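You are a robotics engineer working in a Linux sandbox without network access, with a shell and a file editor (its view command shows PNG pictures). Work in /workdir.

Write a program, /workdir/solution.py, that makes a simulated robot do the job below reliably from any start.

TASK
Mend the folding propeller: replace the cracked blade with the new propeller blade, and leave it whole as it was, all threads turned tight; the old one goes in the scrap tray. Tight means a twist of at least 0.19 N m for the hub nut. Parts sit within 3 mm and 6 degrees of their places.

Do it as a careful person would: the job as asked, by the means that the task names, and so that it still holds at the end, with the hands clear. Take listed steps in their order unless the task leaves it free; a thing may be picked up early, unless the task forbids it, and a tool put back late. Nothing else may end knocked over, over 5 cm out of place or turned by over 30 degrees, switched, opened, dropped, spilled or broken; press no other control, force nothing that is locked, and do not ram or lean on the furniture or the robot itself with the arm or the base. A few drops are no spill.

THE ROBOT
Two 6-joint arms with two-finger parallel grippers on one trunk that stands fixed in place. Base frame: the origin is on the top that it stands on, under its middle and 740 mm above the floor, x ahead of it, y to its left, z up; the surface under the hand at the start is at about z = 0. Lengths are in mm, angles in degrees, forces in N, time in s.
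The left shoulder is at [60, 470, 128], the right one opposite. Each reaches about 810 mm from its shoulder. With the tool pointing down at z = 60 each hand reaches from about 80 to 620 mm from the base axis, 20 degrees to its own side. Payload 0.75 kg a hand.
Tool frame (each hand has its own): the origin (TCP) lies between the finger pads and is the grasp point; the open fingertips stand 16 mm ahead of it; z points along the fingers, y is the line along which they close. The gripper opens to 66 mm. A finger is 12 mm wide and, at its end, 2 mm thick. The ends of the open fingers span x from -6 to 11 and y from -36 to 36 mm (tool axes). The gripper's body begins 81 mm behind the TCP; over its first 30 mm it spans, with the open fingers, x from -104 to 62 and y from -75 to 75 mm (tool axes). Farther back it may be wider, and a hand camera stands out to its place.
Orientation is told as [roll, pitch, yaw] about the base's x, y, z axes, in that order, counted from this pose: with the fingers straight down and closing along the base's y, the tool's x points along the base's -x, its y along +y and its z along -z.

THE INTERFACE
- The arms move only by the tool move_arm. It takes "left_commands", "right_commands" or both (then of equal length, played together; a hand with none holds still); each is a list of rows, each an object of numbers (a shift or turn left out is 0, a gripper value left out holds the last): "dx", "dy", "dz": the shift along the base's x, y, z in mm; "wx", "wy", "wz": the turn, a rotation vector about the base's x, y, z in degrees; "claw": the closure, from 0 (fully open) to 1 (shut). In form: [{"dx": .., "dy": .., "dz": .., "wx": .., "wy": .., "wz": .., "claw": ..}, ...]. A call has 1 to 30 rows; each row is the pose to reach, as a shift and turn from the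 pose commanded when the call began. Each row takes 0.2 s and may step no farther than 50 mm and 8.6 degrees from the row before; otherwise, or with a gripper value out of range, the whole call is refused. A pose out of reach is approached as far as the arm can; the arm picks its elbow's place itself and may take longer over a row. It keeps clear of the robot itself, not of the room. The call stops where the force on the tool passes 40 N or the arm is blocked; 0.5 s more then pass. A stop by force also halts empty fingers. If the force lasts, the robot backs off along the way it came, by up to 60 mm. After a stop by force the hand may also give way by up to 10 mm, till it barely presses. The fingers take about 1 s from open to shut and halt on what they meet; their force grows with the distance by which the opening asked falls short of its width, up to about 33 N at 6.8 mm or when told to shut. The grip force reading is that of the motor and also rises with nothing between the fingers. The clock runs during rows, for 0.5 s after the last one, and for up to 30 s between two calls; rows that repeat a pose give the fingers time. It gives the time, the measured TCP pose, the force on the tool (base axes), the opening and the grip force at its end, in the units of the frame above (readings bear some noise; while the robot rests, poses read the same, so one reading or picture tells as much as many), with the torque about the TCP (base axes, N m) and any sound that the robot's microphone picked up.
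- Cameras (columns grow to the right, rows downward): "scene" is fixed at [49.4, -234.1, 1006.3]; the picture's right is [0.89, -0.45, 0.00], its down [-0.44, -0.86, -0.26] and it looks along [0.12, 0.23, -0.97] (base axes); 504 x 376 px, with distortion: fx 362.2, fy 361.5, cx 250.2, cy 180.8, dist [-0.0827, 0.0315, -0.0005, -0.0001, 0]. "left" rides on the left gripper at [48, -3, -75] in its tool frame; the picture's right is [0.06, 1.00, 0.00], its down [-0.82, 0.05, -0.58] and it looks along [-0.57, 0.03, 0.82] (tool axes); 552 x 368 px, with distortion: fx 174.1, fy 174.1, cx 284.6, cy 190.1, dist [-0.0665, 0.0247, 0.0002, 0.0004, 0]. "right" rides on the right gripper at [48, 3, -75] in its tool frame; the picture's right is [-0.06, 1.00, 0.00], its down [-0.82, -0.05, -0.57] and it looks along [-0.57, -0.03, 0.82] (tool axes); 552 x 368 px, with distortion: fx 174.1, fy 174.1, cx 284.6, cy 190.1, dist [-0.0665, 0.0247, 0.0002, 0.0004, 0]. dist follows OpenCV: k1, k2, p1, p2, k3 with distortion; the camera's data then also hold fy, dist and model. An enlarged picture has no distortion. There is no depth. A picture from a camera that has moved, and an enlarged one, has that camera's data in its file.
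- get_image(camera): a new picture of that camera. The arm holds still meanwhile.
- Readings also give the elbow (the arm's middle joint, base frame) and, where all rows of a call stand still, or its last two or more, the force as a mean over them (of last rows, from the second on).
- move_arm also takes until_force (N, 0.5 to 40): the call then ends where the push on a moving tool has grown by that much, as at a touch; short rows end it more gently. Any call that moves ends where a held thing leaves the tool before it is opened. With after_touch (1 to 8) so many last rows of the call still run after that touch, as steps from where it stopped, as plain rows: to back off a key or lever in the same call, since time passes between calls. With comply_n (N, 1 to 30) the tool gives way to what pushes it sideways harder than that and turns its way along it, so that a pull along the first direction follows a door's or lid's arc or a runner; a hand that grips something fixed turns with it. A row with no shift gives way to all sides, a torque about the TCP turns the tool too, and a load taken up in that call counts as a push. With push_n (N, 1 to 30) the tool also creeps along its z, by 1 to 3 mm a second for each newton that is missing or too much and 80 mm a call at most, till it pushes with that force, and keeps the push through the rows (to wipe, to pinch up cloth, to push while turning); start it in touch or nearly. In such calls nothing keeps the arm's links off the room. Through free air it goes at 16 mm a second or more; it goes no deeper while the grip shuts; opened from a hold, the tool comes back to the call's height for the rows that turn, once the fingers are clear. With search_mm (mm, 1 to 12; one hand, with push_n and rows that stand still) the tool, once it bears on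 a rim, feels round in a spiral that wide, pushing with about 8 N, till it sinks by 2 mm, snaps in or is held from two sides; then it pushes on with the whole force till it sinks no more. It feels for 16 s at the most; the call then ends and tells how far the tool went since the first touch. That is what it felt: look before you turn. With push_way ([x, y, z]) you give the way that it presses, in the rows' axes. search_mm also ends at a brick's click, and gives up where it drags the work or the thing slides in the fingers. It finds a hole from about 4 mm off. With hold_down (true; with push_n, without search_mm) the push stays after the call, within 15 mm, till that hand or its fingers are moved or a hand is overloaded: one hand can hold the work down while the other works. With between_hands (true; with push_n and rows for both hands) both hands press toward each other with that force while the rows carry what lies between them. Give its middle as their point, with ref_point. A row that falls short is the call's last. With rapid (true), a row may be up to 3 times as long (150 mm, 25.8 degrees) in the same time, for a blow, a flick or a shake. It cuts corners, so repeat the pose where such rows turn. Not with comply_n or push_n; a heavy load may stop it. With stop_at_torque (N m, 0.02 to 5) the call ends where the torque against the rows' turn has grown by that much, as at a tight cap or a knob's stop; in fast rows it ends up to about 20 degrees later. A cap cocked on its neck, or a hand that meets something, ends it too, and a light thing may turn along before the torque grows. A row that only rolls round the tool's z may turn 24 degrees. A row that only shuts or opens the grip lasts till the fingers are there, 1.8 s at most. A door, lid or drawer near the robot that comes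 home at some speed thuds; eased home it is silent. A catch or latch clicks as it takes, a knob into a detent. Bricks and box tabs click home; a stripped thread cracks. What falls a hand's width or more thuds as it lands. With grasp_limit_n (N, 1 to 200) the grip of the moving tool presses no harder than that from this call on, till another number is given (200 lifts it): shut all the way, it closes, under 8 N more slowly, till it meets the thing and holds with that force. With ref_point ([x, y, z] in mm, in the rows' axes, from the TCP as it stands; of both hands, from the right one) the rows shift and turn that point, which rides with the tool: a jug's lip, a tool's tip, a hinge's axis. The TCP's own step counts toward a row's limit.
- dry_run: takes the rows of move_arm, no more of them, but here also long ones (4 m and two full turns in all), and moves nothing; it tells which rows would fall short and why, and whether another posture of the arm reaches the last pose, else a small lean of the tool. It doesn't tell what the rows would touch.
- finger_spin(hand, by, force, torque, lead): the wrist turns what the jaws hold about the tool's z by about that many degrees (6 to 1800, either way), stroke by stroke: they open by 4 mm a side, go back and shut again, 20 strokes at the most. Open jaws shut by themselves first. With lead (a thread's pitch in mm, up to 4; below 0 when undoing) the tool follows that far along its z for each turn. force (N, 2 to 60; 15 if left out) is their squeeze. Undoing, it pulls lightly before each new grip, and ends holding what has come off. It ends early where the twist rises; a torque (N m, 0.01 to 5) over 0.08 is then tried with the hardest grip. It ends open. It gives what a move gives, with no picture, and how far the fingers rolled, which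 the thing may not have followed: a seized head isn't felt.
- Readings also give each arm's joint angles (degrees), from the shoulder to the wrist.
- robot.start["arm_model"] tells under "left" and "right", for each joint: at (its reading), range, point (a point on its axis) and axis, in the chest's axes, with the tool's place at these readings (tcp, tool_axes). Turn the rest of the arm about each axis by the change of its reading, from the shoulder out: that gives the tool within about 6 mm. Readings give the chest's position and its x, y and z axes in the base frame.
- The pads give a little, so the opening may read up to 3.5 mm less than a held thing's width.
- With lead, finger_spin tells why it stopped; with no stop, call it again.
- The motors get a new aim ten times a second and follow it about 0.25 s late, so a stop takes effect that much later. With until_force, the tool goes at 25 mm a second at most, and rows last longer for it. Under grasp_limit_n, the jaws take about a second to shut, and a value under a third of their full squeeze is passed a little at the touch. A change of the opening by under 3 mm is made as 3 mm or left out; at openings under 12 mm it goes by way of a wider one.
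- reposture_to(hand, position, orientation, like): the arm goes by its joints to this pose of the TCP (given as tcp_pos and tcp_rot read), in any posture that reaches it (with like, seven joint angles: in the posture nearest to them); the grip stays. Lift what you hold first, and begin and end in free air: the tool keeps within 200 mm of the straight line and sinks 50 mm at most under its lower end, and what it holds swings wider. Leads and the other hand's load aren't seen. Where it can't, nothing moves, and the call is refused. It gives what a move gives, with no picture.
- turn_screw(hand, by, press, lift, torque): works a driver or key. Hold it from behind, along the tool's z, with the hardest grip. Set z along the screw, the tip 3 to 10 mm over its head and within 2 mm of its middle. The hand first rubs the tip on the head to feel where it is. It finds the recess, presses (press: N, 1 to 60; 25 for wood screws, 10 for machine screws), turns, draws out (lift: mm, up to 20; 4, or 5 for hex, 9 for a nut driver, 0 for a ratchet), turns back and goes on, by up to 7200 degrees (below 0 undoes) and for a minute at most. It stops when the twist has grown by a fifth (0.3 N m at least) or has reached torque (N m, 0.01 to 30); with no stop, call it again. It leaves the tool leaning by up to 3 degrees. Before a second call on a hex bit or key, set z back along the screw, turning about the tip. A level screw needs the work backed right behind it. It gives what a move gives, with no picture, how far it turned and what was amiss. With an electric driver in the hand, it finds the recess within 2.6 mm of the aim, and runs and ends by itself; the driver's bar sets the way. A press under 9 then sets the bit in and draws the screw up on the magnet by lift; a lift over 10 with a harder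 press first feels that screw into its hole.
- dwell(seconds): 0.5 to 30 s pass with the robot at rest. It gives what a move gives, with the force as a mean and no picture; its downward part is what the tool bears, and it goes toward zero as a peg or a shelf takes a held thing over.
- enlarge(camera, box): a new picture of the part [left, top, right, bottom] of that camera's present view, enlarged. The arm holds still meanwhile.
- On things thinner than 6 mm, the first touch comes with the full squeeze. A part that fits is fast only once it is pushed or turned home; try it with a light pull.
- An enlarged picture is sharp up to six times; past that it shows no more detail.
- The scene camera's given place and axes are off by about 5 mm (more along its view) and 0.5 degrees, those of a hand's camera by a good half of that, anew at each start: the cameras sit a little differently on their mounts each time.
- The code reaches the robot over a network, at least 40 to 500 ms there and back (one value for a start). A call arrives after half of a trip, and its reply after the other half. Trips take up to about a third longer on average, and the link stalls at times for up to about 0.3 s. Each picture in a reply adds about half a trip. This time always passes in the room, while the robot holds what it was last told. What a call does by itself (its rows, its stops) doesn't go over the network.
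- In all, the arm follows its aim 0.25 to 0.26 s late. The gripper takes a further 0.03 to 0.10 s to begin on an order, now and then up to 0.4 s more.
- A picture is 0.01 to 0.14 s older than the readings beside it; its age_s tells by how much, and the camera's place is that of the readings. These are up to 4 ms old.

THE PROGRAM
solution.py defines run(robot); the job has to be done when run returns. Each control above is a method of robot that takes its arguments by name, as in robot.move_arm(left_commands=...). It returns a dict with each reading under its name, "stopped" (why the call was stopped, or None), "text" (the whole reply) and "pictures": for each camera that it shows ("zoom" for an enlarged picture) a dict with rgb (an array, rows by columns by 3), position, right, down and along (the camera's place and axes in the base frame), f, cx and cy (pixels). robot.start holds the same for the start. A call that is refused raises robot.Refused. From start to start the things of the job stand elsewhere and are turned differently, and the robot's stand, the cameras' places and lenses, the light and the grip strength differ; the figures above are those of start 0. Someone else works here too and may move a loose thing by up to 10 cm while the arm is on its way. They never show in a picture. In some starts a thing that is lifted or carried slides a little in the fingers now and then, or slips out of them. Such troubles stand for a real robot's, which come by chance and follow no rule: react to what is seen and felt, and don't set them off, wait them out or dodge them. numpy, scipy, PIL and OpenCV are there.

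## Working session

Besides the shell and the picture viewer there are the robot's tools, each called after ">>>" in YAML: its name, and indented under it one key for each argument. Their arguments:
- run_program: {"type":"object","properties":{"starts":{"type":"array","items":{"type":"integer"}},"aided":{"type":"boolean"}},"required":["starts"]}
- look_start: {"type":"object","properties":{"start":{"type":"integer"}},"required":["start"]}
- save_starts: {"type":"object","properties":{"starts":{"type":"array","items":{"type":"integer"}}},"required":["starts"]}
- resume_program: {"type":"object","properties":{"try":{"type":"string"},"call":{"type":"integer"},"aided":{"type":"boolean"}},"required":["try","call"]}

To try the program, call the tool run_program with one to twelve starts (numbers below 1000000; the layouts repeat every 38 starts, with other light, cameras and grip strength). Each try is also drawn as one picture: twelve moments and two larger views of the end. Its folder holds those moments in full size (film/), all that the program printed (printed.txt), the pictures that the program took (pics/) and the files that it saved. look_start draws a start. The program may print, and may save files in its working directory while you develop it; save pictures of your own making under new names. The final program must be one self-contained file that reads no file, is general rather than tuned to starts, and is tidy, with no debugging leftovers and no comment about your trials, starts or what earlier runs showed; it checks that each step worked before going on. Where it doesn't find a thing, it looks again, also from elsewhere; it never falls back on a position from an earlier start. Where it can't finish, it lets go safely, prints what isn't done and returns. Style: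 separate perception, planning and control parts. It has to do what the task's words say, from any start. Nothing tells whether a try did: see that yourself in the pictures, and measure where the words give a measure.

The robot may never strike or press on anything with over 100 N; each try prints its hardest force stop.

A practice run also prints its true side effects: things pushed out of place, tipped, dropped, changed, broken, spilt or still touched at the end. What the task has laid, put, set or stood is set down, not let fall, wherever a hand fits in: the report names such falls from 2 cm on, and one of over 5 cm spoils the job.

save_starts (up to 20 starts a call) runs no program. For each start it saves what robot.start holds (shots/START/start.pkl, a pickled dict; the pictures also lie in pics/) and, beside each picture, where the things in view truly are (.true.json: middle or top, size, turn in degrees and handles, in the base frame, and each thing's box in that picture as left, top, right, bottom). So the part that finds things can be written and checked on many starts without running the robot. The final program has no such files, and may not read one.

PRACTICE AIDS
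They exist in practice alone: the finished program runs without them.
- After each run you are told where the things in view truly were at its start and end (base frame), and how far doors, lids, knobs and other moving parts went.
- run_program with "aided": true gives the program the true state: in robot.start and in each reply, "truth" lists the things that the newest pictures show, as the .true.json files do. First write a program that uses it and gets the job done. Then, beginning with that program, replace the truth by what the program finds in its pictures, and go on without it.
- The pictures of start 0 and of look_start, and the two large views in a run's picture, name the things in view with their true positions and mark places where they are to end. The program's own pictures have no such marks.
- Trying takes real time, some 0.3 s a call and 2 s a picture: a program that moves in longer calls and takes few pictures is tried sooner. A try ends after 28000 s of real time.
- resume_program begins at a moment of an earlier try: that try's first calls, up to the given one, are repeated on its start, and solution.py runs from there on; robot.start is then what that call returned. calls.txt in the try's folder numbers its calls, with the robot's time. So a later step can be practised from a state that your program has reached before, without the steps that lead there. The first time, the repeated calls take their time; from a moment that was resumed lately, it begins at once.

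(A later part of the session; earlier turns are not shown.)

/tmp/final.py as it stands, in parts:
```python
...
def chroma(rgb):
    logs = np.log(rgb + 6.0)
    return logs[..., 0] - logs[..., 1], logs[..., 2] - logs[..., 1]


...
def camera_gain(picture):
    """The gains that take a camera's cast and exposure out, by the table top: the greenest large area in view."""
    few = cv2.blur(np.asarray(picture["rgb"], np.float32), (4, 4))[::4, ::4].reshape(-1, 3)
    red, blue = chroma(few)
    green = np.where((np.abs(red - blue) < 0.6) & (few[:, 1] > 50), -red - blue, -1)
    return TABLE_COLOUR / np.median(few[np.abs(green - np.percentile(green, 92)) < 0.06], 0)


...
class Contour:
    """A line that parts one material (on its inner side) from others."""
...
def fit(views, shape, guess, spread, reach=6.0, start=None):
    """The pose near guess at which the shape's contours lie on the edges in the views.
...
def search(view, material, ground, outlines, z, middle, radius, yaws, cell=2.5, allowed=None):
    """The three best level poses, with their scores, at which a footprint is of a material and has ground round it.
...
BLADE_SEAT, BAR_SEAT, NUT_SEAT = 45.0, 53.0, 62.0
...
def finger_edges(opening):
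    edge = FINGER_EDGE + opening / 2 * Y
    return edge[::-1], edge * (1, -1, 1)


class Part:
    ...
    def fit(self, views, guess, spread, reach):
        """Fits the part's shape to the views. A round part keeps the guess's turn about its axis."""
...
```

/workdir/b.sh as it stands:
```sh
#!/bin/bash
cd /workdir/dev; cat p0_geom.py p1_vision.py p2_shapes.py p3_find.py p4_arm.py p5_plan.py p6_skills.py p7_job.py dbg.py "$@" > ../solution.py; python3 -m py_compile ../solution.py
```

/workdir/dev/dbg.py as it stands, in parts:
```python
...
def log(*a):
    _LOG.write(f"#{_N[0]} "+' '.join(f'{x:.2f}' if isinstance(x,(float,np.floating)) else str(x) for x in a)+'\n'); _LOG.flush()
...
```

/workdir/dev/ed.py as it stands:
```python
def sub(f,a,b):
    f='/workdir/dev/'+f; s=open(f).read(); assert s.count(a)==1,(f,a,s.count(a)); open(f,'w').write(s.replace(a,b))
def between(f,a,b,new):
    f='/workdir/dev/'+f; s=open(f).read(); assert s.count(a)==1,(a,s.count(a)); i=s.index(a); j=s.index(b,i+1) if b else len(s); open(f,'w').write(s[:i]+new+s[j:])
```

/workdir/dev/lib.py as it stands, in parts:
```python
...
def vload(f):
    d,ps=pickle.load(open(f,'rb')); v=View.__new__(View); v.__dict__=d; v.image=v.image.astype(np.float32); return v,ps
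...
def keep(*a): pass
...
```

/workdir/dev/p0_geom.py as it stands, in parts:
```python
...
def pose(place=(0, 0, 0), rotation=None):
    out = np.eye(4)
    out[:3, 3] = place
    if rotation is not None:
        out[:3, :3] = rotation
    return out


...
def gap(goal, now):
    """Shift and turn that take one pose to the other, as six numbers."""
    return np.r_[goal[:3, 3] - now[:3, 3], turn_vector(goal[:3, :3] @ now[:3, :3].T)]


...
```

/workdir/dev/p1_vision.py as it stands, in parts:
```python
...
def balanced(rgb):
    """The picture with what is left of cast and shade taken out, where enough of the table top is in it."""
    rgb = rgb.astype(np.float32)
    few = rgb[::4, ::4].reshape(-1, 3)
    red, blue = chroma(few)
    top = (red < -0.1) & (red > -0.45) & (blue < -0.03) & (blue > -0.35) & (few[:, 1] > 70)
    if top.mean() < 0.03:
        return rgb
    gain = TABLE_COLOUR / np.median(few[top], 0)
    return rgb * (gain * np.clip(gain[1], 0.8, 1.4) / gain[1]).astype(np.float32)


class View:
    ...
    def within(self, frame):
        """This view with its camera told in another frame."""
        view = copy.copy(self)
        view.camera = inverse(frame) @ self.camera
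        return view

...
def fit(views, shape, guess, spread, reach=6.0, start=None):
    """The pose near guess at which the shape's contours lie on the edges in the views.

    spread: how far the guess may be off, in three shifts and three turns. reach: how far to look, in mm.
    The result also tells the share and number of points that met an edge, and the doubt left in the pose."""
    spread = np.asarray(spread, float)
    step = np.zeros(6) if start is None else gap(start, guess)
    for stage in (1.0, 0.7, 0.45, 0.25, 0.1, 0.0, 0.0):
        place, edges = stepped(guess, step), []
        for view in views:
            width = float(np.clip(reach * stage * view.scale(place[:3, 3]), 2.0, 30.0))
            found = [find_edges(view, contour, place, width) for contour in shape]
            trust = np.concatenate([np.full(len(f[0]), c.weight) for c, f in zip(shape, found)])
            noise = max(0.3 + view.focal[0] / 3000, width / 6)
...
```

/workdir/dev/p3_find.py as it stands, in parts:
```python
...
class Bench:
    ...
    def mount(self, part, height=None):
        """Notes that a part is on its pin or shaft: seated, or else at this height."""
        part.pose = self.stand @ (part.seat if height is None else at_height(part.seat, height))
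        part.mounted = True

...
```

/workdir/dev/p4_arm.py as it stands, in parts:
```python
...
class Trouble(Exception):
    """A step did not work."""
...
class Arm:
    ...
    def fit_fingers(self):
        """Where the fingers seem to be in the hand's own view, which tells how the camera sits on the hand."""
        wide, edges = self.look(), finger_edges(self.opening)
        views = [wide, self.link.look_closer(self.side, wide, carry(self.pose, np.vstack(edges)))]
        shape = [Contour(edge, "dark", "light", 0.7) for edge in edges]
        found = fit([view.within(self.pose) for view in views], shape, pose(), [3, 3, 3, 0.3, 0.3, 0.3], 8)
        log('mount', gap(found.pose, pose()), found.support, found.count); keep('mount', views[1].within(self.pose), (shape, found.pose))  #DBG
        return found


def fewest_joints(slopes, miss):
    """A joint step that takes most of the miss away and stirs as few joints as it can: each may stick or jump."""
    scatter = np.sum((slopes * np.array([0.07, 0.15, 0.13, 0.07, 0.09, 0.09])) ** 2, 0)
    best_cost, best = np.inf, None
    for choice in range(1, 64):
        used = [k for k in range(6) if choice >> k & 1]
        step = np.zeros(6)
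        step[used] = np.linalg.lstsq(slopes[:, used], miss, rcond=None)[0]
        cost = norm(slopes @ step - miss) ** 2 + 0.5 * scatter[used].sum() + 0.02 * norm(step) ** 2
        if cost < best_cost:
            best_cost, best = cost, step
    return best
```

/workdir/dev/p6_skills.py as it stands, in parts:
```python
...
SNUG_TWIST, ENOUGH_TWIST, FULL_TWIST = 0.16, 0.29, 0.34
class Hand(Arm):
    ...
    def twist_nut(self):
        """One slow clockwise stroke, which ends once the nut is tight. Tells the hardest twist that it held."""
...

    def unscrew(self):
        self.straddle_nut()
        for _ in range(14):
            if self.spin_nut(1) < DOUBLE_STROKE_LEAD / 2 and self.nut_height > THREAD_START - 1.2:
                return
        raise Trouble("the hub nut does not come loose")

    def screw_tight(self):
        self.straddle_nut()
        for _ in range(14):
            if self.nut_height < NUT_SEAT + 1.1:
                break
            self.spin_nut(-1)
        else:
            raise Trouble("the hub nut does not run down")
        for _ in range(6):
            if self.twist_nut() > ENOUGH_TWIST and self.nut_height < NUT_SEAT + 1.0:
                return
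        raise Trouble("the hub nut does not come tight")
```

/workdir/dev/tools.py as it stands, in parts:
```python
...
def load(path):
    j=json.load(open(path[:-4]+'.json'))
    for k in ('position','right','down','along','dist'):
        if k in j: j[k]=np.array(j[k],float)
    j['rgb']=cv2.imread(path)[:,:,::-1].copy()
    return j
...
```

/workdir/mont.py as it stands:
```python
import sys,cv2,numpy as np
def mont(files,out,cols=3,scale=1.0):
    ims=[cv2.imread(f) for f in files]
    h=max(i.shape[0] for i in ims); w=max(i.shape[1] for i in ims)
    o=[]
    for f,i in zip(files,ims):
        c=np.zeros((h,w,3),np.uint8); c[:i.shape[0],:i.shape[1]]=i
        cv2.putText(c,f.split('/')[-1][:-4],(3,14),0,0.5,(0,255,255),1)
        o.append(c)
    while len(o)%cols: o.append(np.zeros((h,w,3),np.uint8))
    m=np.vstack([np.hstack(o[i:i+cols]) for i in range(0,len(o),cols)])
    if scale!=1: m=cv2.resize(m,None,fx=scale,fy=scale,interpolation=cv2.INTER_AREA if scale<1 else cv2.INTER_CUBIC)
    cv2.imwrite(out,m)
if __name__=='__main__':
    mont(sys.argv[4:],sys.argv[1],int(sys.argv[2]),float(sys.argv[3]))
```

```bash
cd /workdir; for d in runs/03[456]_start*; do echo "$(basename $d) $(grep twists $d/log.txt | tail -1 | sed 's/.*twists//' | tr -s ' ' | cut -c1-130) | $(grep -c twists $d/log.txt) | slid $(grep -c ' slid ' $d/log.txt) | mount $(grep ' mount ' $d/log.txt | sed 's/.*\] //' | tr '\n' ' ') | $(grep heard $d/log.txt | sed 's/#[0-9]* heard: *//' | tr '\n' ';' | cut -c1-90)"; done
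```

```text
034_start35  [0. 0. 0.12 0.19 0.26 0.28 0.3 0.36 0.33 0.34 0.29 0.22 0.21] w 24.80 | 2 | slid 4 | mount 1.00 324 1.00 323  | pop;snap;
034_start45  [0. 0. 0.28 0.35 0.33 0.38 0.38] w 24.60 | 3 | slid 4 | mount 1.00 324 0.98 312  | pop;snap;
034_start46  [0. 0. 0.05 0.04 0.13 0.12 0.15 0.22 0.3 0.38 0.33 0.34 0.36] w 24.30 | 2 | slid 4 | mount 0.71 228 0.66 212 0.79 253 0.67 213 0.57 186 0.52 167 0.84 260 0.56 181  | pop;snap;
034_start50  [0. 0. 0.12 0.09 0.17 0.13 0.03 0.2 0.22 0.21 0.19 0.29 0.26 0.34 0.38] w 24.40 | 2 | slid 4 | mount 0.99 322 0.99 317  | pop;snap;
034_start52  [0. 0. 0.09 0.12 0.17 0.21 0.2 0.22 0.27 0.33 0.36 0.3 0.39 0.41] w 24.00 | 2 | slid 4 | mount 0.98 319 0.96 308  | pop;snap;
034_start53  [0. 0. 0.05 0.11 0.02 0.06 0.09 0.15 0.22 0.26 0.3 0.3 0.35 0.33 0.4 0.39] w 24.10 | 2 | slid 5 | mount 0.99 320 1.00 320  | pop;snap;
034_start54  [0. 0. 0.07 0.09 0.03 0.04 0.06 0.13 0.14 0.32 0.31 0.4 0.33 0.41 0.31 0.45 0.4 ] w 24.20 | 2 | slid 4 | mount 0.99 321 1.00 322  | pop;snap;
034_start55  [0. 0. 0.15 0.11 0.19 0.19 0.27 0.24 0.31 0.34 0.35] w 24.40 | 2 | slid 4 | mount 1.00 324 1.00 323  | pop;snap;
034_start56  [0. 0. 0.14 0.18 0.19 0.24 0.31 0.39 0.41] w 24.10 | 2 | slid 4 | mount 0.99 316 1.00 319  | pop;snap;
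034_start57  [0. 0. 0.02 0.02 0.02 0.02 0.11 0.33 0.29 0.36 0.36] w 24.60 | 2 | slid 4 | mount 1.00 316 0.95 309  | pop;snap;
034_start59  [0. 0. 0.05 0.1 0.1 0.12 0.22 0.17 0.13 0.19 0.22 0.32 0.27 0.33 0.37 0.42] w 24.20 | 2 | slid 5 | mount 0.96 301 0.93 296  | pop;snap;
034_start60  [0. 0. 0.18 0.23 0.18 0.23 0.27 0.32 0.37 0.32 0.36 0.37] w 24.80 | 2 | slid 4 | mount 1.00 315 1.00 324  | pop;snap;
035_start61  [0. 0. 0.06 0.18 0.19 0.21 0.22 0.21 0.29 0.36 0.33 0.35 0.38] w 24.80 | 2 | slid 4 | mount 0.98 319 0.97 310  | pop;snap;
035_start62  [0. 0. 0.07 0.1 0.17 0.2 0.25 0.32 0.37 0.39] w 24.20 | 2 | slid 4 | mount 1.00 318 0.97 302  | pop;snap;
035_start64  [0. 0. 0.35 0.32 0.37 0.36] w 24.10 | 2 | slid 4 | mount 1.00 319 1.00 321  | pop;snap;
035_start66  [0. 0. 0.11 0.22 0.14 0.19 0.19 0.15 0.14 0.26 0.39 0.29 0.46 0.36] w 24.20 | 2 | slid 4 | mount 0.98 316 0.84 273 0.78 252 1.00 323  | pop;snap;
035_start68  [0. 0. 0.03 0.09 0.11 0.17 0.19 0.21 0.25 0.23 0.29 0.33 0.38 0.35] w 24.60 | 2 | slid 4 | mount 1.00 323 0.94 303  | pop;snap;
035_start69  [0. 0. 0.11 0.1 0.08 0.03 0.09 0.09 0.11 0.11 0.26 0.23 0.3 0.24 0.34 0.46] w 24.10 | 3 | slid 4 | mount 0.89 280 0.99 314  | pop;snap;
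035_start70  [0. 0. 0.04 0.1 0.09 0.12 0.17 0.24 0.2 0.32 0.32 0.39 0.29 0.42 0.32 0.44 0.4 ] w 24.10 | 2 | slid 4 | mount 1.00 318 1.00 324  | pop;snap;
035_start71  [0. 0. 0.19 0.16 0.15 0.17 0.25 0.29 0.26 0.27 0.35 0.32 0.45 0.36] w 24.30 | 2 | slid 4 | mount 0.99 320 0.99 321  | pop;snap;
035_start72  [0. 0. 0.15 0.22 0.22 0.23 0.33 0.36 0.37] w 24.50 | 2 | slid 4 | mount 0.99 322 1.00 317  | pop;snap;
035_start73  [0. 0. 0.1 0.09 0.06 0.07 0.13 0.23 0.23 0.28 0.21 0.18 0.15 0.22 0.3 0.35 0.32 0.44 0.37] w 24.10 | 3 | slid 4 | mount 1.00 318 1.00 322  | pop;snap;
035_start74  [0. 0. 0.16 0.01 0.12 0.12 0.19 0.22 0.17 0.31 0.3 0.41 0.34] w 24.60 | 2 | slid 4 | mount 1.00 324 0.98 316  | pop;snap;
035_start77  [0. 0. 0.15 0.21 0.18 0.14 0.28 0.3 0.24 0.36 0.37] w 24.80 | 2 | slid 5 | mount 0.97 313 0.84 270 0.98 316  | pop;thud;snap;
036_start78  [0. 0. 0.06 0.06 0.08 0.16 0.19 0.2 0.24 0.28 0.28 0.16 0.17 0.27 0.27 0.33 0.43 0.36] w 24.10 | 2 | slid 4 | mount 0.96 308 0.92 291  | pop;snap;
036_start79  [0. 0. 0.09 0.09 0.1 0.09 0.08 0.07 0.12 0.21 0.22 0.28 0.31 0.41 0.36] w 24.10 | 2 | slid 4 | mount 1.00 320 0.99 313  | pop;snap;
036_start80  [0. 0. 0.06 0.06 0.13 0.04 0.06 0.17 0.26 0.19 0.25 0.27 0.3 0.34 0.28 0.37 0.35] w 24.80 | 2 | slid 4 | mount 0.98 312 1.00 321  | pop;snap;
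036_start81  [0. 0. 0.1 0.13 0.2 0.18 0.15 0.33 0.29 0.32 0.32 0.33 0.49 0.4 ] w 24.30 | 2 | slid 4 | mount 0.97 311 0.88 283  | pop;snap;
036_start82  [0. 0. 0.36 0.37] w 24.50 | 2 | slid 4 | mount 1.00 323 0.99 320  | pop;snap;
036_start84  [0. 0. 0.05 0.08 0.09 0.07 0.07 0.11 0.14 0.21 0.28 0.32 0.31 0.23 0.16 0.21] w 24.10 | 2 | slid 4 | mount 0.84 271 0.90 290 0.50 158 0.78 247 0.85 269  | pop;snap;
036_start85  [0. 0. 0.39 0.35] w 24.50 | 4 | slid 4 | mount 1.00 321 1.00 314  | pop;snap;
036_start86  [0. 0. 0.07 0.05 0.11 0.17 0.17 0.22 0.24 0.29 0.31 0.34 0.33 0.41 0.34] w 24.10 | 2 | slid 4 | mount 0.99 318 0.99 319  | pop;snap;
036_start89  [0. 0. 0.07 0. 0.2 0.06 0.07 0.34 0.19 0.34 0.29 0.4 0.32 0.43 0.48] w 24.30 | 2 | slid 4 | mount 0.93 300 0.86 274  | pop;snap;
036_start91  [0. 0. 0.09 0.09 0.12 0.11 0.12 0.18 0.17 0.22 0.25 0.26 0.28 0.35 0.29 0.41 0.36] w 24.20 | 2 | slid 4 | mount 1.00 324 1.00 319  | pop;snap;
036_start92  [0. 0. 0.07 0.11 0.16 0.11 0.15 0.3 0.31 0.4 0.39] w 24.20 | 2 | slid 4 | mount 1.00 323 1.00 321  | pop;snap;
036_start93  [0. 0. 0.02 0.03 0.06 0. 0.08 0.05 0.11 0.18 0.1 0.17 0.18 0.23 0.35 0.29 0.39 0.31 0.47 0.35] w 24.30 | 2 | slid 5 | mount 1.00 318 1.00 323  | pop;snap;
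```

```bash
cd /workdir; grep -h twists runs/036_start84/log.txt runs/034_start35/log.txt runs/036_start85/log.txt runs/036_start82/log.txt| tr -s ' '; python3 - <<'EOF'
import glob,re,numpy as np
B=[];F=[]
for f in sorted(glob.glob('/workdir/runs/03*_start*/log.txt')+glob.glob('/workdir/runs/02[0-9]_start*/log.txt')):
    L=[l for l in open(f) if 'twists' in l and ']' in l]
    if not L: continue
    T=[np.array(re.search(r'\[(.*)\]',l).group(1).split(),float) for l in L]
    t=T[-1]; b=np.minimum(t[1:],t[:-1]).max(); B.append((b,f.split('/')[3]))
    if len(T)>1 and T[0].max()<0.2: F.append(np.median(T[0][2:]))
B.sort(); print(len(B),B[:14]); print('free run medians',np.percentile(F,[0,10,50,90,100]),len(F))
EOF
ls runs/034_start46/*mount*.png; grep mount runs/034_start46/log.txt runs/036_start84/log.txt; python3 mont.py /tmp/m.png 4 0.7 runs/034_start46/*mount*.png
```

```text
#397 twists [0. 0. 0.08 0.08 0.1 0.06 0. 0.1 0.04 0.09 0.1 0.08 0.09] w 24.50
#417 twists [0. 0. 0.05 0.08 0.09 0.07 0.07 0.11 0.14 0.21 0.28 0.32 0.31 0.23 0.16 0.21] w 24.10
#369 twists [0. 0. 0.07 0. 0.03 0.01 0.09 0.03 0.02 0.05 0.08 0.05 0.08] w 24.10
#386 twists [0. 0. 0.12 0.19 0.26 0.28 0.3 0.36 0.33 0.34 0.29 0.22 0.21] w 24.80
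#333 twists [0. 0. 0.02 0.03 0.05 0.1 0.04 0.11 0.11 0.08 0.07 0.03 0.08] w 24.80
#350 twists [0. 0. 0.07 0.08 0.02 0.04 0.01 0.09 0.12 0.04 0.08 0.09 0.11] w 24.80
#367 twists [ 0. 0. -0.01 0.05 0.08 0.04 0.05 0.04 0.1 0.11 0.08 0.27 0.2 ] w 24.10
#375 twists [0. 0. 0.39 0.35] w 24.50
#352 twists [0. 0. 0.02 0.04 0.01 0.1 0.11 0.06 0.02 0.11 0.13 0.27 0.22] w 24.10
#360 twists [0. 0. 0.36 0.37] w 24.50
99 [(np.float64(0.3), '030_start76'), (np.float64(0.31), '026_start43'), (np.float64(0.31), '028_start29'), (np.float64(0.31), '036_start84'), (np.float64(0.33), '030_start34'), (np.float64(0.33), '034_start35'), (np.float64(0.34), '021_start10'), (np.float64(0.34), '022_start13'), (np.float64(0.34), '026_start58'), (np.float64(0.34), '027_start21'), (np.float64(0.34), '027_start23'), (np.float64(0.34), '027_start26'), (np.float64(0.34), '027_start32'), (np.float64(0.34), '030_start36')]
free run medians [0.02 0.04 0.06 0.09 0.1 ] 89
runs/034_start46/v014_mount.png
runs/034_start46/v017_mount.png
runs/034_start46/v020_mount.png
runs/034_start46/v023_mount.png
runs/034_start46/v031_mount.png
runs/034_start46/v034_mount.png
runs/034_start46/v037_mount.png
runs/034_start46/v040_mount.png
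runs/034_start46/log.txt:#14 mount [ 2.18 -0.45 -2.15  0.05 -0.29  0.06] 0.71 228
runs/034_start46/log.txt:#17 mount [ 2.14 -0.44 -2.19 -0.02 -0.14  0.09] 0.66 212
runs/034_start46/log.txt:#20 mount [ 2.17 -0.46 -2.15 -0.02 -0.29  0.05] 0.79 253
runs/034_start46/log.txt:#23 mount [ 2.16 -0.48 -2.1  -0.03 -0.21  0.02] 0.67 213
runs/034_start46/log.txt:#31 mount [-1.62 -1.19  0.35  0.24 -0.21 -0.7 ] 0.57 186
runs/034_start46/log.txt:#34 mount [ 0.49 -1.99 -2.01 -0.29 -0.64  0.81] 0.52 167
runs/034_start46/log.txt:#37 mount [ 2.7  -4.12 -8.89  0.23 -0.47  0.09] 0.84 260
runs/034_start46/log.txt:#40 mount [-1.88  0.24  5.42 -0.54 -0.54  1.52] 0.56 181
runs/036_start84/log.txt:#14 mount [-4.59 -2.06 -0.25 -0.02 -0.26 -0.  ] 0.84 271
runs/036_start84/log.txt:#17 mount [-4.61 -2.04 -0.22  0.01 -0.16  0.03] 0.90 290
runs/036_start84/log.txt:#25 mount [-1.05  4.76  2.5  -0.05 -0.04 -0.35] 0.50 158
runs/036_start84/log.txt:#28 mount [ 2.39  2.12 -5.13 -0.06 -0.18  0.1 ] 0.78 247
runs/036_start84/log.txt:#31 mount [ 2.39  2.14 -5.12 -0.05 -0.11  0.12] 0.85 269
```

View /tmp/m.png

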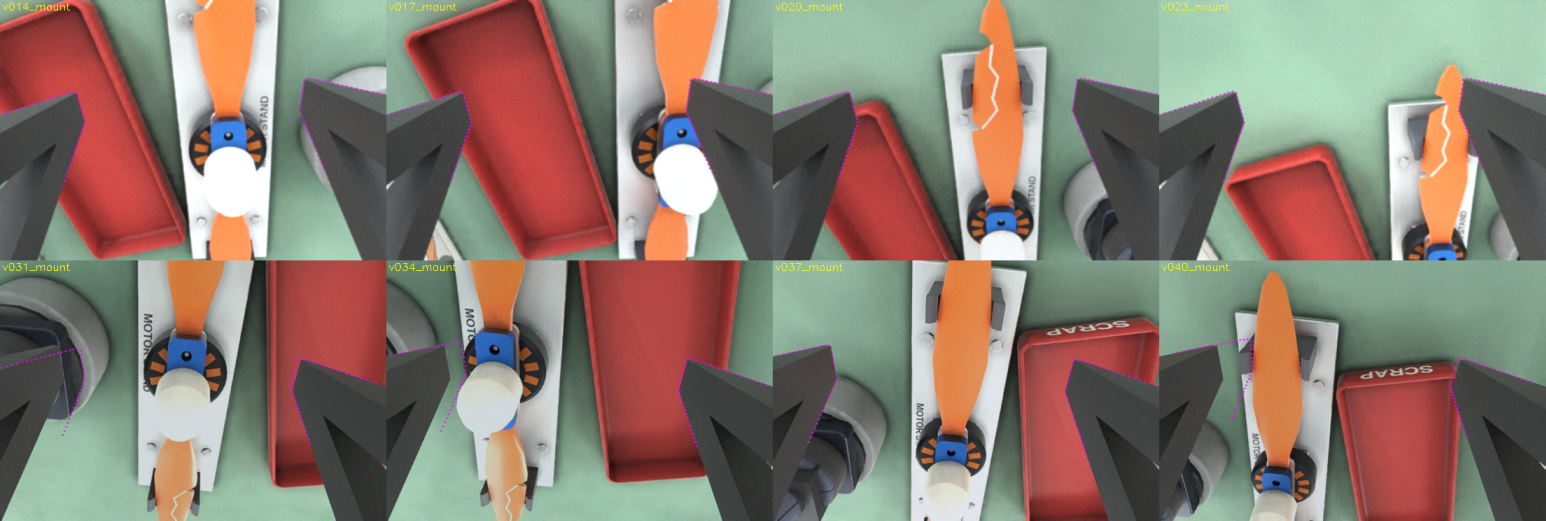

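```bash
cd /workdir; cat dev/lib.py | head -40; grep -n 'start=' dev/p*.py; grep -h ' mount ' runs/03*_start*/log.txt runs/02[5-9]_start*/log.txt | python3 -c "
import sys,re,numpy as np
A=np.array([re.sub(r'[\[\]]',' ',l).split()[2:] for l in sys.stdin],float); G=A[A[:,6]>0.84]
print(len(A),len(G)); print(G.std(0).round(2)); print(np.abs(G).max(0))"
```

```text
import sys,pickle,glob,os,json
for f in sorted(os.path.basename(f) for f in glob.glob('/workdir/dev/p[0-9]*.py')): exec(compile(open(f'/workdir/dev/{f}').read(),f,'exec'))
np.set_printoptions(precision=2, suppress=True, linewidth=190)
def six(p):
    R=p[:3,:3]
    if R[2,2]<0: R=R@FINGERS_DOWN
    return np.r_[p[:3,3],Rotation.from_matrix(R).as_euler('xyz',degrees=True)]
def vload(f):
    d,ps=pickle.load(open(f,'rb')); v=View.__new__(View); v.__dict__=d; v.image=v.image.astype(np.float32); return v,ps
def draw(view,items,out=None,s=1):
    im=np.clip(view.image,0,255).astype(np.uint8)[:,:,::-1].copy()
    im=cv2.resize(im,None,fx=s,fy=s,interpolation=cv2.INTER_CUBIC)
    for shape,place in items:
        for c in shape:
            pts=c.outline(carry(inverse(place),view.camera[:3,3]))[0]
            if len(pts):
                for u in view.pixels(carry(place,pts)):
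                    if abs(u).max()<2000: cv2.circle(im,tuple(np.round(((u+.5)*s-.5)*8).astype(int)),6,(255,0,255),-1,cv2.LINE_AA,3)
    if out: cv2.imwrite(out,im)
    return im
def back(view,px,z):
    p=cv2.undistortPoints(np.array(px,float).reshape(-1,1,2),np.array([[view.focal[0],0,view.centre[0]],[0,view.focal[1],view.centre[1]],[0,0,1]]),view.dist)[:,0]
    d=np.c_[p,np.ones(len(p))]@view.camera[:3,:3].T; o=view.camera[:3,3]
    return o+d*((z-o[2])/d[:,2])[:,None]

VERB=[False]
def log(*a):
    if VERB[0]: print(*a)
def keep(*a): pass
def shot(k):
    s=pickle.load(open(f'/workdir/shots/{k}/start.pkl','rb')); T={}
    for f in glob.glob(f'/workdir/shots/{k}/**/*.true.json',recursive=True):
        J=json.load(open(f)); J=J if isinstance(J,list) else J.get('things',J)
        for t in J:
            if 'centre' in t:
                n=t['name']
                if n=='propeller blade': n='new' if t['centre'][2]<40 else 'good'
                T[n]=t
    return s,T
dev/p1_vision.py:224:def fit(views, shape, guess, spread, reach=6.0, start=None):
186 168
[ 2.51  1.92  3.04  0.15  0.17  0.18  0.03 11.27]
[  7.92   5.88   7.49   0.47   0.73   0.49   1.   324.  ]
```

```bash
cd /workdir/dev; cat > /tmp/t.py <<'EOF'
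exec(open('/workdir/dev/lib.py').read())
import time
edges=finger_edges(65.9); shape=[Contour(e,"dark","light",0.7) for e in edges]
fs=sorted(glob.glob('/workdir/runs/034_start46/*mount.pkl')+glob.glob('/workdir/runs/036_start84/*mount.pkl')+glob.glob('/workdir/runs/035_start[67][67]/*mount.pkl')+glob.glob('/workdir/runs/036_start8[19]/*mount.pkl'))
starts=[pose((0,y,z)) for y,z in [(0,0),(-4,-6),(-4,6),(4,-6),(4,6)]]
for f in fs:
    v,ps=vload(f); t=time.time()
    F=[fit([v],shape,pose(),[4,4,4,.3,.3,.3],8,start=s) for s in starts]
    b=max(F,key=lambda x:x.support)
    print(f[-28:],gap(ps[0],pose())[:3],'->',gap(b.pose,pose()),[round(x.support,2) for x in F],round(time.time()-t,2))
EOF
python3 /tmp/t.py
```

```text
s/034_start46/v014_mount.pkl [ 2.18 -0.45 -2.15] -> [ 1.68 -0.43 -5.44 -0.   -0.04  0.02] [0.43, 0.43, 0.43, 0.43, 0.42] 0.25
s/034_start46/v017_mount.pkl [ 2.14 -0.44 -2.19] -> [ 1.66 -0.44 -5.59 -0.03 -0.08 -0.01] [0.44, 0.43, 0.44, 0.43, 0.44] 0.3
s/034_start46/v020_mount.pkl [ 2.17 -0.46 -2.15] -> [ 2.2  -0.43 -2.26 -0.01 -0.11  0.1 ] [0.59, 0.59, 0.59, 0.59, 0.59] 0.3
s/034_start46/v023_mount.pkl [ 2.16 -0.48 -2.1 ] -> [ 1.46 -0.41 -6.67 -0.04 -0.04  0.05] [0.41, 0.4, 0.41, 0.4, 0.41] 0.3
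s/034_start46/v031_mount.pkl [-1.62 -1.19  0.35] -> [-1.53 -1.13  0.32  0.28 -0.17 -0.56] [0.51, 0.51, 0.51, 0.51, 0.51] 0.3
s/034_start46/v034_mount.pkl [ 0.49 -1.99 -2.01] -> [ 2.7  -4.08 -8.99  0.28 -0.2   0.09] [0.93, 0.93, 0.93, 0.41, 0.41] 0.29
s/034_start46/v037_mount.pkl [ 2.7  -4.12 -8.89] -> [ 2.73 -4.11 -9.04  0.23 -0.33  0.07] [0.9, 0.9, 0.9, 0.9, 0.9] 0.28
s/034_start46/v040_mount.pkl [-1.88  0.24  5.42] -> [ 2.72 -4.11 -9.02  0.23 -0.3   0.07] [0.41, 0.91, 0.91, 0.41, 0.41] 0.28
s/035_start66/v014_mount.pkl [-4.32 -1.25  4.94] -> [-4.27 -1.22  4.79 -0.05 -0.21 -0.12] [0.97, 0.97, 0.97, 0.97, 0.97] 0.29
s/035_start66/v022_mount.pkl [-1.21  0.91  4.11] -> [-1.15  0.9   3.98 -0.08 -0.31  0.3 ] [0.81, 0.81, 0.81, 0.81, 0.81] 0.3
s/035_start66/v025_mount.pkl [-1.18  0.93  4.05] -> [-1.12  0.93  3.96 -0.01 -0.16  0.34] [0.62, 0.62, 0.62, 0.62, 0.62] 0.29
s/035_start66/v028_mount.pkl [-1.19  0.92  4.06] -> [-1.14  0.93  3.94 -0.01 -0.43  0.34] [1.0, 1.0, 1.0, 1.0, 1.0] 0.3
s/035_start77/v014_mount.pkl [ 1.03  0.28 -0.07] -> [ 1.07  0.32 -0.23 -0.21 -0.54 -0.11] [0.99, 0.99, 0.99, 0.99, 0.99] 0.3
s/035_start77/v022_mount.pkl [-0.75  2.09 -0.26] -> [-0.71  2.11 -0.41  0.11 -0.33 -0.03] [0.84, 0.84, 0.84, 0.84, 0.84] 0.3
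s/035_start77/v025_mount.pkl [-0.73  2.09 -0.25] -> [-0.68  2.12 -0.4   0.13 -0.44  0.01] [0.99, 0.99, 0.99, 0.99, 0.99] 0.32
s/036_start81/v014_mount.pkl [ 1.02  1.14 -2.13] -> [ 0.99  1.15 -2.12 -0.26 -0.38  0.15] [0.97, 0.97, 0.97, 0.97, 0.97] 0.29
s/036_start81/v022_mount.pkl [-3.05 -2.35 -0.06] -> [-3.07 -2.35 -0.04  0.23 -0.13  0.16] [0.91, 0.91, 0.91, 0.91, 0.91] 0.33
s/036_start84/v014_mount.pkl [-4.59 -2.06 -0.25] -> [-4.48 -2.03 -0.52 -0.03 -0.2  -0.  ] [0.91, 0.91, 0.91, 0.91, 0.91] 0.31
s/036_start84/v017_mount.pkl [-4.61 -2.04 -0.22] -> [-4.49 -2.02 -0.53 -0.01 -0.19  0.01] [0.94, 0.94, 0.94, 0.94, 0.94] 0.33
s/036_start84/v025_mount.pkl [-1.05  4.76  2.5 ] -> [-1.71  5.58  4.66 -0.08 -0.08 -0.05] [0.42, 0.42, 0.41, 0.41, 0.46] 0.31
s/036_start84/v028_mount.pkl [ 2.39  2.12 -5.13] -> [ 2.5   2.14 -5.4  -0.06 -0.08  0.11] [0.78, 0.78, 0.78, 0.78, 0.78] 0.29
s/036_start84/v031_mount.pkl [ 2.39  2.14 -5.12] -> [ 2.5   2.14 -5.41 -0.04 -0.04  0.12] [0.91, 0.91, 0.91, 0.91, 0.91] 0.29
s/036_start89/v014_mount.pkl [-1.57 -1.17  3.23] -> [-1.59 -1.16  3.26  0.17 -0.47 -0.08] [0.93, 0.93, 0.93, 0.93, 0.93] 0.28
s/036_start89/v022_mount.pkl [ 0.95 -2.28 -1.32] -> [ 0.93 -2.27 -1.28  0.24 -0.33 -0.24] [0.87, 0.87, 0.87, 0.87, 0.87] 0.29
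```

```bash
cd /workdir/dev; cat > /tmp/t.py <<'EOF'
exec(open('/workdir/dev/lib.py').read())
out=[]
for d in sorted(glob.glob('/workdir/runs/03[456]_start*')):
    R=pickle.load(open(d+'/rec.pkl','rb'))
    dec=lambda p:{**p,'rgb':cv2.imdecode(np.frombuffer(p['rgb'],np.uint8),1)}
    G={k:camera_gain(dec(p)) for k,p in R[0][2]['pictures'].items()}
    A={k:[] for k in G}
    for n,kw,r in R[1:]:
        if n in('get_image','enlarge'):
            c=kw['camera']; p=dec(r['pictures'][c if n=='get_image' else 'zoom'])
            few=(p['rgb']*G[c])[::4,::4].reshape(-1,3); red,blue=chroma(few)
            top = (red < -0.1) & (red > -0.45) & (blue < -0.03) & (blue > -0.35) & (few[:, 1] > 70)
            if top.mean()>=0.03: A[c].append(152/np.median(few[top,1]))
    print(d[-11:],' '.join(f"{c} g{G[c][1]:.2f} {np.percentile(A[c],[0,50,100])}" for c in ('left','right','scene') if A[c]))
EOF
python3 /tmp/t.py
```

```text
034_start35 left g0.85 [0.78 0.94 1.31] right g0.97 [0.85 1.11 1.3 ] scene g1.04 [1.02 1.02 1.02]
034_start45 left g0.98 [0.85 1.03 1.47] right g1.16 [0.79 0.89 1.14] scene g1.18 [0.98 0.98 0.99]
034_start46 left g1.07 [0.7  0.92 1.39] right g1.34 [0.57 0.72 0.96] scene g1.11 [1.01 1.01 1.01]
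034_start50 left g0.91 [1.01 1.2  1.66] right g1.25 [0.82 0.85 1.08] scene g1.17 [0.98 0.98 0.99]
034_start52 left g1.00 [0.92 1.12 1.4 ] right g1.09 [0.82 0.94 1.17] scene g1.15 [1.01 1.03 1.03]
034_start53 left g1.17 [0.83 0.97 1.31] right g1.15 [0.81 0.9  1.22] scene g1.35 [1.01 1.03 1.03]
034_start54 left g0.91 [0.99 1.16 1.5 ] right g0.94 [0.92 1.03 1.25] scene g1.34 [1.03 1.05 1.05]
034_start55 left g1.06 [0.86 1.05 1.52] right g1.10 [0.89 0.95 1.43] scene g1.34 [1.01 1.02 1.02]
034_start56 left g1.15 [0.86 1.02 1.21] right g1.05 [0.86 1.04 1.2 ] scene g1.14 [1. 1. 1.]
034_start57 left g1.02 [0.75 0.88 1.1 ] right g1.07 [0.77 0.87 1.02] scene g1.01 [1.   1.   1.01]
034_start59 left g0.92 [0.88 1.12 1.42] right g1.25 [0.67 0.85 1.04] scene g1.13 [0.88 0.88 0.93]
034_start60 left g0.87 [0.94 1.15 1.33] right g1.00 [0.79 0.91 1.43] scene g1.10 [0.99 0.99 1.  ]
035_start61 left g0.91 [0.96 1.14 1.53] right g0.95 [0.88 0.99 1.35] scene g1.19 [1.04 1.09 1.09]
035_start62 left g0.84 [0.9  1.07 1.4 ] right g0.95 [0.94 1.01 1.32] scene g1.16 [1.01 1.02 1.02]
035_start64 left g0.93 [0.81 0.94 1.15] right g1.11 [0.84 0.92 1.11] scene g1.10 [1.04 1.1  1.11]
035_start66 left g1.10 [0.89 1.12 1.55] right g1.09 [0.88 1.06 1.27] scene g1.15 [1. 1. 1.]
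035_start68 left g0.91 [0.93 1.11 1.45] right g0.92 [0.92 1.05 1.25] scene g1.11 [1.02 1.05 1.05]
035_start69 left g1.20 [0.73 0.9  1.15] right g1.10 [0.79 0.91 1.08] scene g0.92 [1.01 1.04 1.04]
035_start70 left g0.95 [0.93 1.13 1.56] right g1.02 [0.88 1.02 1.18] scene g1.10 [0.98 0.98 0.99]
035_start71 left g1.16 [0.97 1.08 1.26] right g1.06 [0.88 1.01 1.36] scene g1.05 [1.02 1.05 1.06]
035_start72 left g1.10 [0.95 1.09 1.31] right g1.02 [0.96 1.11 1.48] scene g1.18 [1.03 1.09 1.09]
035_start73 left g1.13 [0.83 0.97 1.34] right g0.95 [0.92 1.15 1.27] scene g1.23 [1. 1. 1.]
035_start74 left g1.05 [0.88 1.02 1.45] right g1.02 [0.85 0.96 1.42] scene g1.09 [1.02 1.04 1.04]
035_start77 left g1.00 [0.98 1.14 1.59] right g1.13 [0.77 0.93 1.08] scene g1.08 [1.02 1.05 1.05]
036_start78 left g1.00 [0.91 1.08 1.56] right g1.10 [0.86 0.96 1.36] scene g1.28 [1.01 1.03 1.04]
036_start79 left g0.90 [0.91 1.07 1.5 ] right g1.11 [0.83 0.94 1.35] scene g1.23 [1. 1. 1.]
036_start80 left g1.19 [0.84 1.01 1.3 ] right g1.10 [0.84 1.03 1.16] scene g1.20 [1.01 1.01 1.01]
036_start81 left g1.23 [0.99 1.16 1.71] right g1.07 [0.99 1.07 1.3 ] scene g1.11 [1.03 1.06 1.07]
036_start82 left g0.99 [0.92 1.1  1.46] right g1.06 [0.93 1.07 1.29] scene g1.10 [1. 1. 1.]
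036_start84 left g0.97 [0.83 1.09 1.59] right g1.34 [0.78 0.95 0.99] scene g1.33 [1. 1. 1.]
036_start85 left g0.98 [0.87 1.05 1.44] right g0.84 [1.   1.04 1.38] scene g1.15 [1.01 1.03 1.03]
036_start86 left g1.03 [0.99 1.14 1.36] right g1.04 [0.8  0.96 1.25] scene g1.12 [1.01 1.04 1.05]
036_start89 left g0.95 [0.92 1.12 1.54] right g1.13 [0.73 0.82 1.09] scene g1.50 [1.03 1.04 1.04]
036_start91 left g1.10 [0.86 1.03 1.37] right g1.16 [0.86 0.94 1.18] scene g1.28 [1.02 1.04 1.05]
036_start92 left g1.07 [0.89 1.07 1.41] right g0.98 [0.97 1.14 1.54] scene g1.22 [1.02 1.06 1.06]
036_start93 left g1.14 [0.89 1.05 1.47] right g1.10 [0.86 1.02 1.5 ] scene g1.27 [1.01 1.02 1.02]
```

```bash
cd /workdir; cat > /tmp/e3.py <<'EOF'
import sys; sys.path.insert(0,'/workdir/dev')
from ed import *
sub('p1_vision.py','np.clip(gain[1], 0.8, 1.4)','np.clip(gain[1], 0.6, 1.4)')
sub('p1_vision.py','''    spread: how far the guess may be off, in three shifts and three turns. reach: how far to look, in mm.
    The result also tells''','''    spread: how far the guess may be off, in three shifts and three turns. reach: how far to look, in mm, at first
    from the pose start. The result also tells''')
sub('p1_vision.py','''The result also tells the share and number of points that met an edge, and the doubt left in the pose."""''','''The result also tells the share and number of points that met an edge, and the doubt
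    left in the pose."""''')
between('p4_arm.py','''        shape = [Contour(edge, "dark", "light", 0.7) for edge in edges]''','\n\ndef fewest_joints','''        views, shape = [view.within(self.pose) for view in views], [Contour(e, "dark", "light", 0.7) for e in edges]
        fits = [fit(views, shape, pose(), [4, 4, 4, 0.3, 0.3, 0.3], 8, start=pose((0, y, z)))
                for y, z in ((0, 0), *product((-4, 4), (-6, 6)))]
        found = max(fits, key=lambda found: found.support); log('mount', gap(found.pose, pose()), found.support, found.count); keep('mount', views[1], (shape, found.pose))  #DBG
        return max(fits, key=lambda found: found.support)
''')
sub('p6_skills.py','''        for _ in range(6):
            if self.twist_nut() > ENOUGH_TWIST and self.nut_height < NUT_SEAT + 1.0:
                return
        raise Trouble("the hub nut does not come tight")''','''        twists = [0.0, 0.0]
        while len(twists) < 9 and twists[-1] < FULL_TWIST and twists[-2] < ENOUGH_TWIST:
            twists = sorted([*twists, self.twist_nut()])
        if twists[-1] < ENOUGH_TWIST or self.nut_height > NUT_SEAT + 1.0:
            raise Trouble("the hub nut does not come tight")''')
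sub('p6_skills.py','''    def screw_tight(self):
''','''    def screw_tight(self):
        """Runs the nut down and tightens it: to the full twist or, where the fingers slip, twice to enough."""
''')
sub('p6_skills.py','''    def unscrew(self):
''','''    def unscrew(self):
        """Turns the nut till it is at the top of its thread and rises no more."""
''')
EOF
python3 /tmp/e3.py; ./b.sh; grep -n 'def fit' -A8 dev/p1_vision.py | head -12; for d in runs/03[456]_start*; do grep -A0 'seat hub nut' $d/log.txt | tail -3 | sed 's/.*) \[//; s/\].*//' | awk '{printf "%s ",$3}'; echo -n "| "; done; cd dev;  cat > /tmp/t.py <<'EOF'
exec(open('/workdir/dev/lib.py').read())
for d in sorted(glob.glob('/workdir/runs/034_start[45]*'))[:4]:
    R=pickle.load(open(d+'/rec.pkl','rb'))
    dec=lambda p:{**p,'rgb':cv2.imdecode(np.frombuffer(p['rgb'],np.uint8),1)}
    G={k:camera_gain(dec(p)) for k,p in R[0][2]['pictures'].items()}
    S=[]
    for n,kw,r in R[1:]:
        if n=='enlarge':
            c=kw['camera']; p=dec(r['pictures']['zoom'])
            few=(p['rgb']*G[c])[::4,::4].reshape(-1,3); red,blue=chroma(few)
            S.append(((red < -0.1) & (red > -0.45) & (blue < -0.03) & (blue > -0.35) & (few[:, 1] > 70)).mean())
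    print(d,len(S),np.percentile(S,[0,10,50]),np.mean(np.array(S)<0.03))
EOF
python3 /tmp/t.py
```

```text
224:def fit(views, shape, guess, spread, reach=6.0, start=None):
225-    """The pose near guess at which the shape's contours lie on the edges in the views.
226-
227-    spread: how far the guess may be off, in three shifts and three turns. reach: how far to look, in mm, at first
228-    from the pose start. The result also tells the share and number of points that met an edge, and the doubt
229-    left in the pose."""
230-    spread = np.asarray(spread, float)
231-    step = np.zeros(6) if start is None else gap(start, guess)
232-    for stage in (1.0, 0.7, 0.45, 0.25, 0.1, 0.0, 0.0):
61.97  61.85 | 61.87  61.75 | 62.11  61.76 | 62.01  61.62 | 61.83  61.58 | 62.24  61.75 | 62.46  61.99 | 62.15  61.91 | 62.04  61.92 | 62.06  61.72 | 62.09  61.71 | 62.11  62.14 | 61.87  61.62 | 61.9  61.63 | 61.78  61.73 | 62.23  61.86 | 62.03  61.82 | 62.  61.67 | 62.09  61.69 | 61.88  61.88 | 62.06  61.98 | 62.01  61.64 | 62.11  61.86 | 61.98  61.67 | 61.98  61.74 | 62.33  61.77 | 62.09  61.71 | 61.92  61.58 | 61.91  61.81 | 62.36  61.96 | 61.5  61.56 | 62.08  61.82 | 62.17  61.89 | 62.03  61.56 | 61.92  61.73 | 62.48  61.87 | /workdir/runs/034_start45 78 [0.   0.27 0.34] 0.038461538461538464
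/workdir/runs/034_start46 80 [0.   0.15 0.2 ] 0.0375
/workdir/runs/034_start50 75 [0.   0.26 0.33] 0.04
/workdir/runs/034_start52 74 [0.   0.27 0.35] 0.04054054054054054
```

```bash
cd /workdir; for d in runs/0{1,2,3}*_start*; do [ -f $d/log.txt ] && ! grep -q 'drops' $d/log.txt && grep -h 'left the tool' $d/printed.txt | sed 's/:.*//' ; done | sort | uniq -c; ls -d runs/0{1,2,3}*_start* | wc -l
```

```text
      4 Could not fit the clamp bar
      2 Could not fit the new blade
      3 Could not put the cracked blade in the scrap tray
      3 Could not take the clamp bar off
135
```

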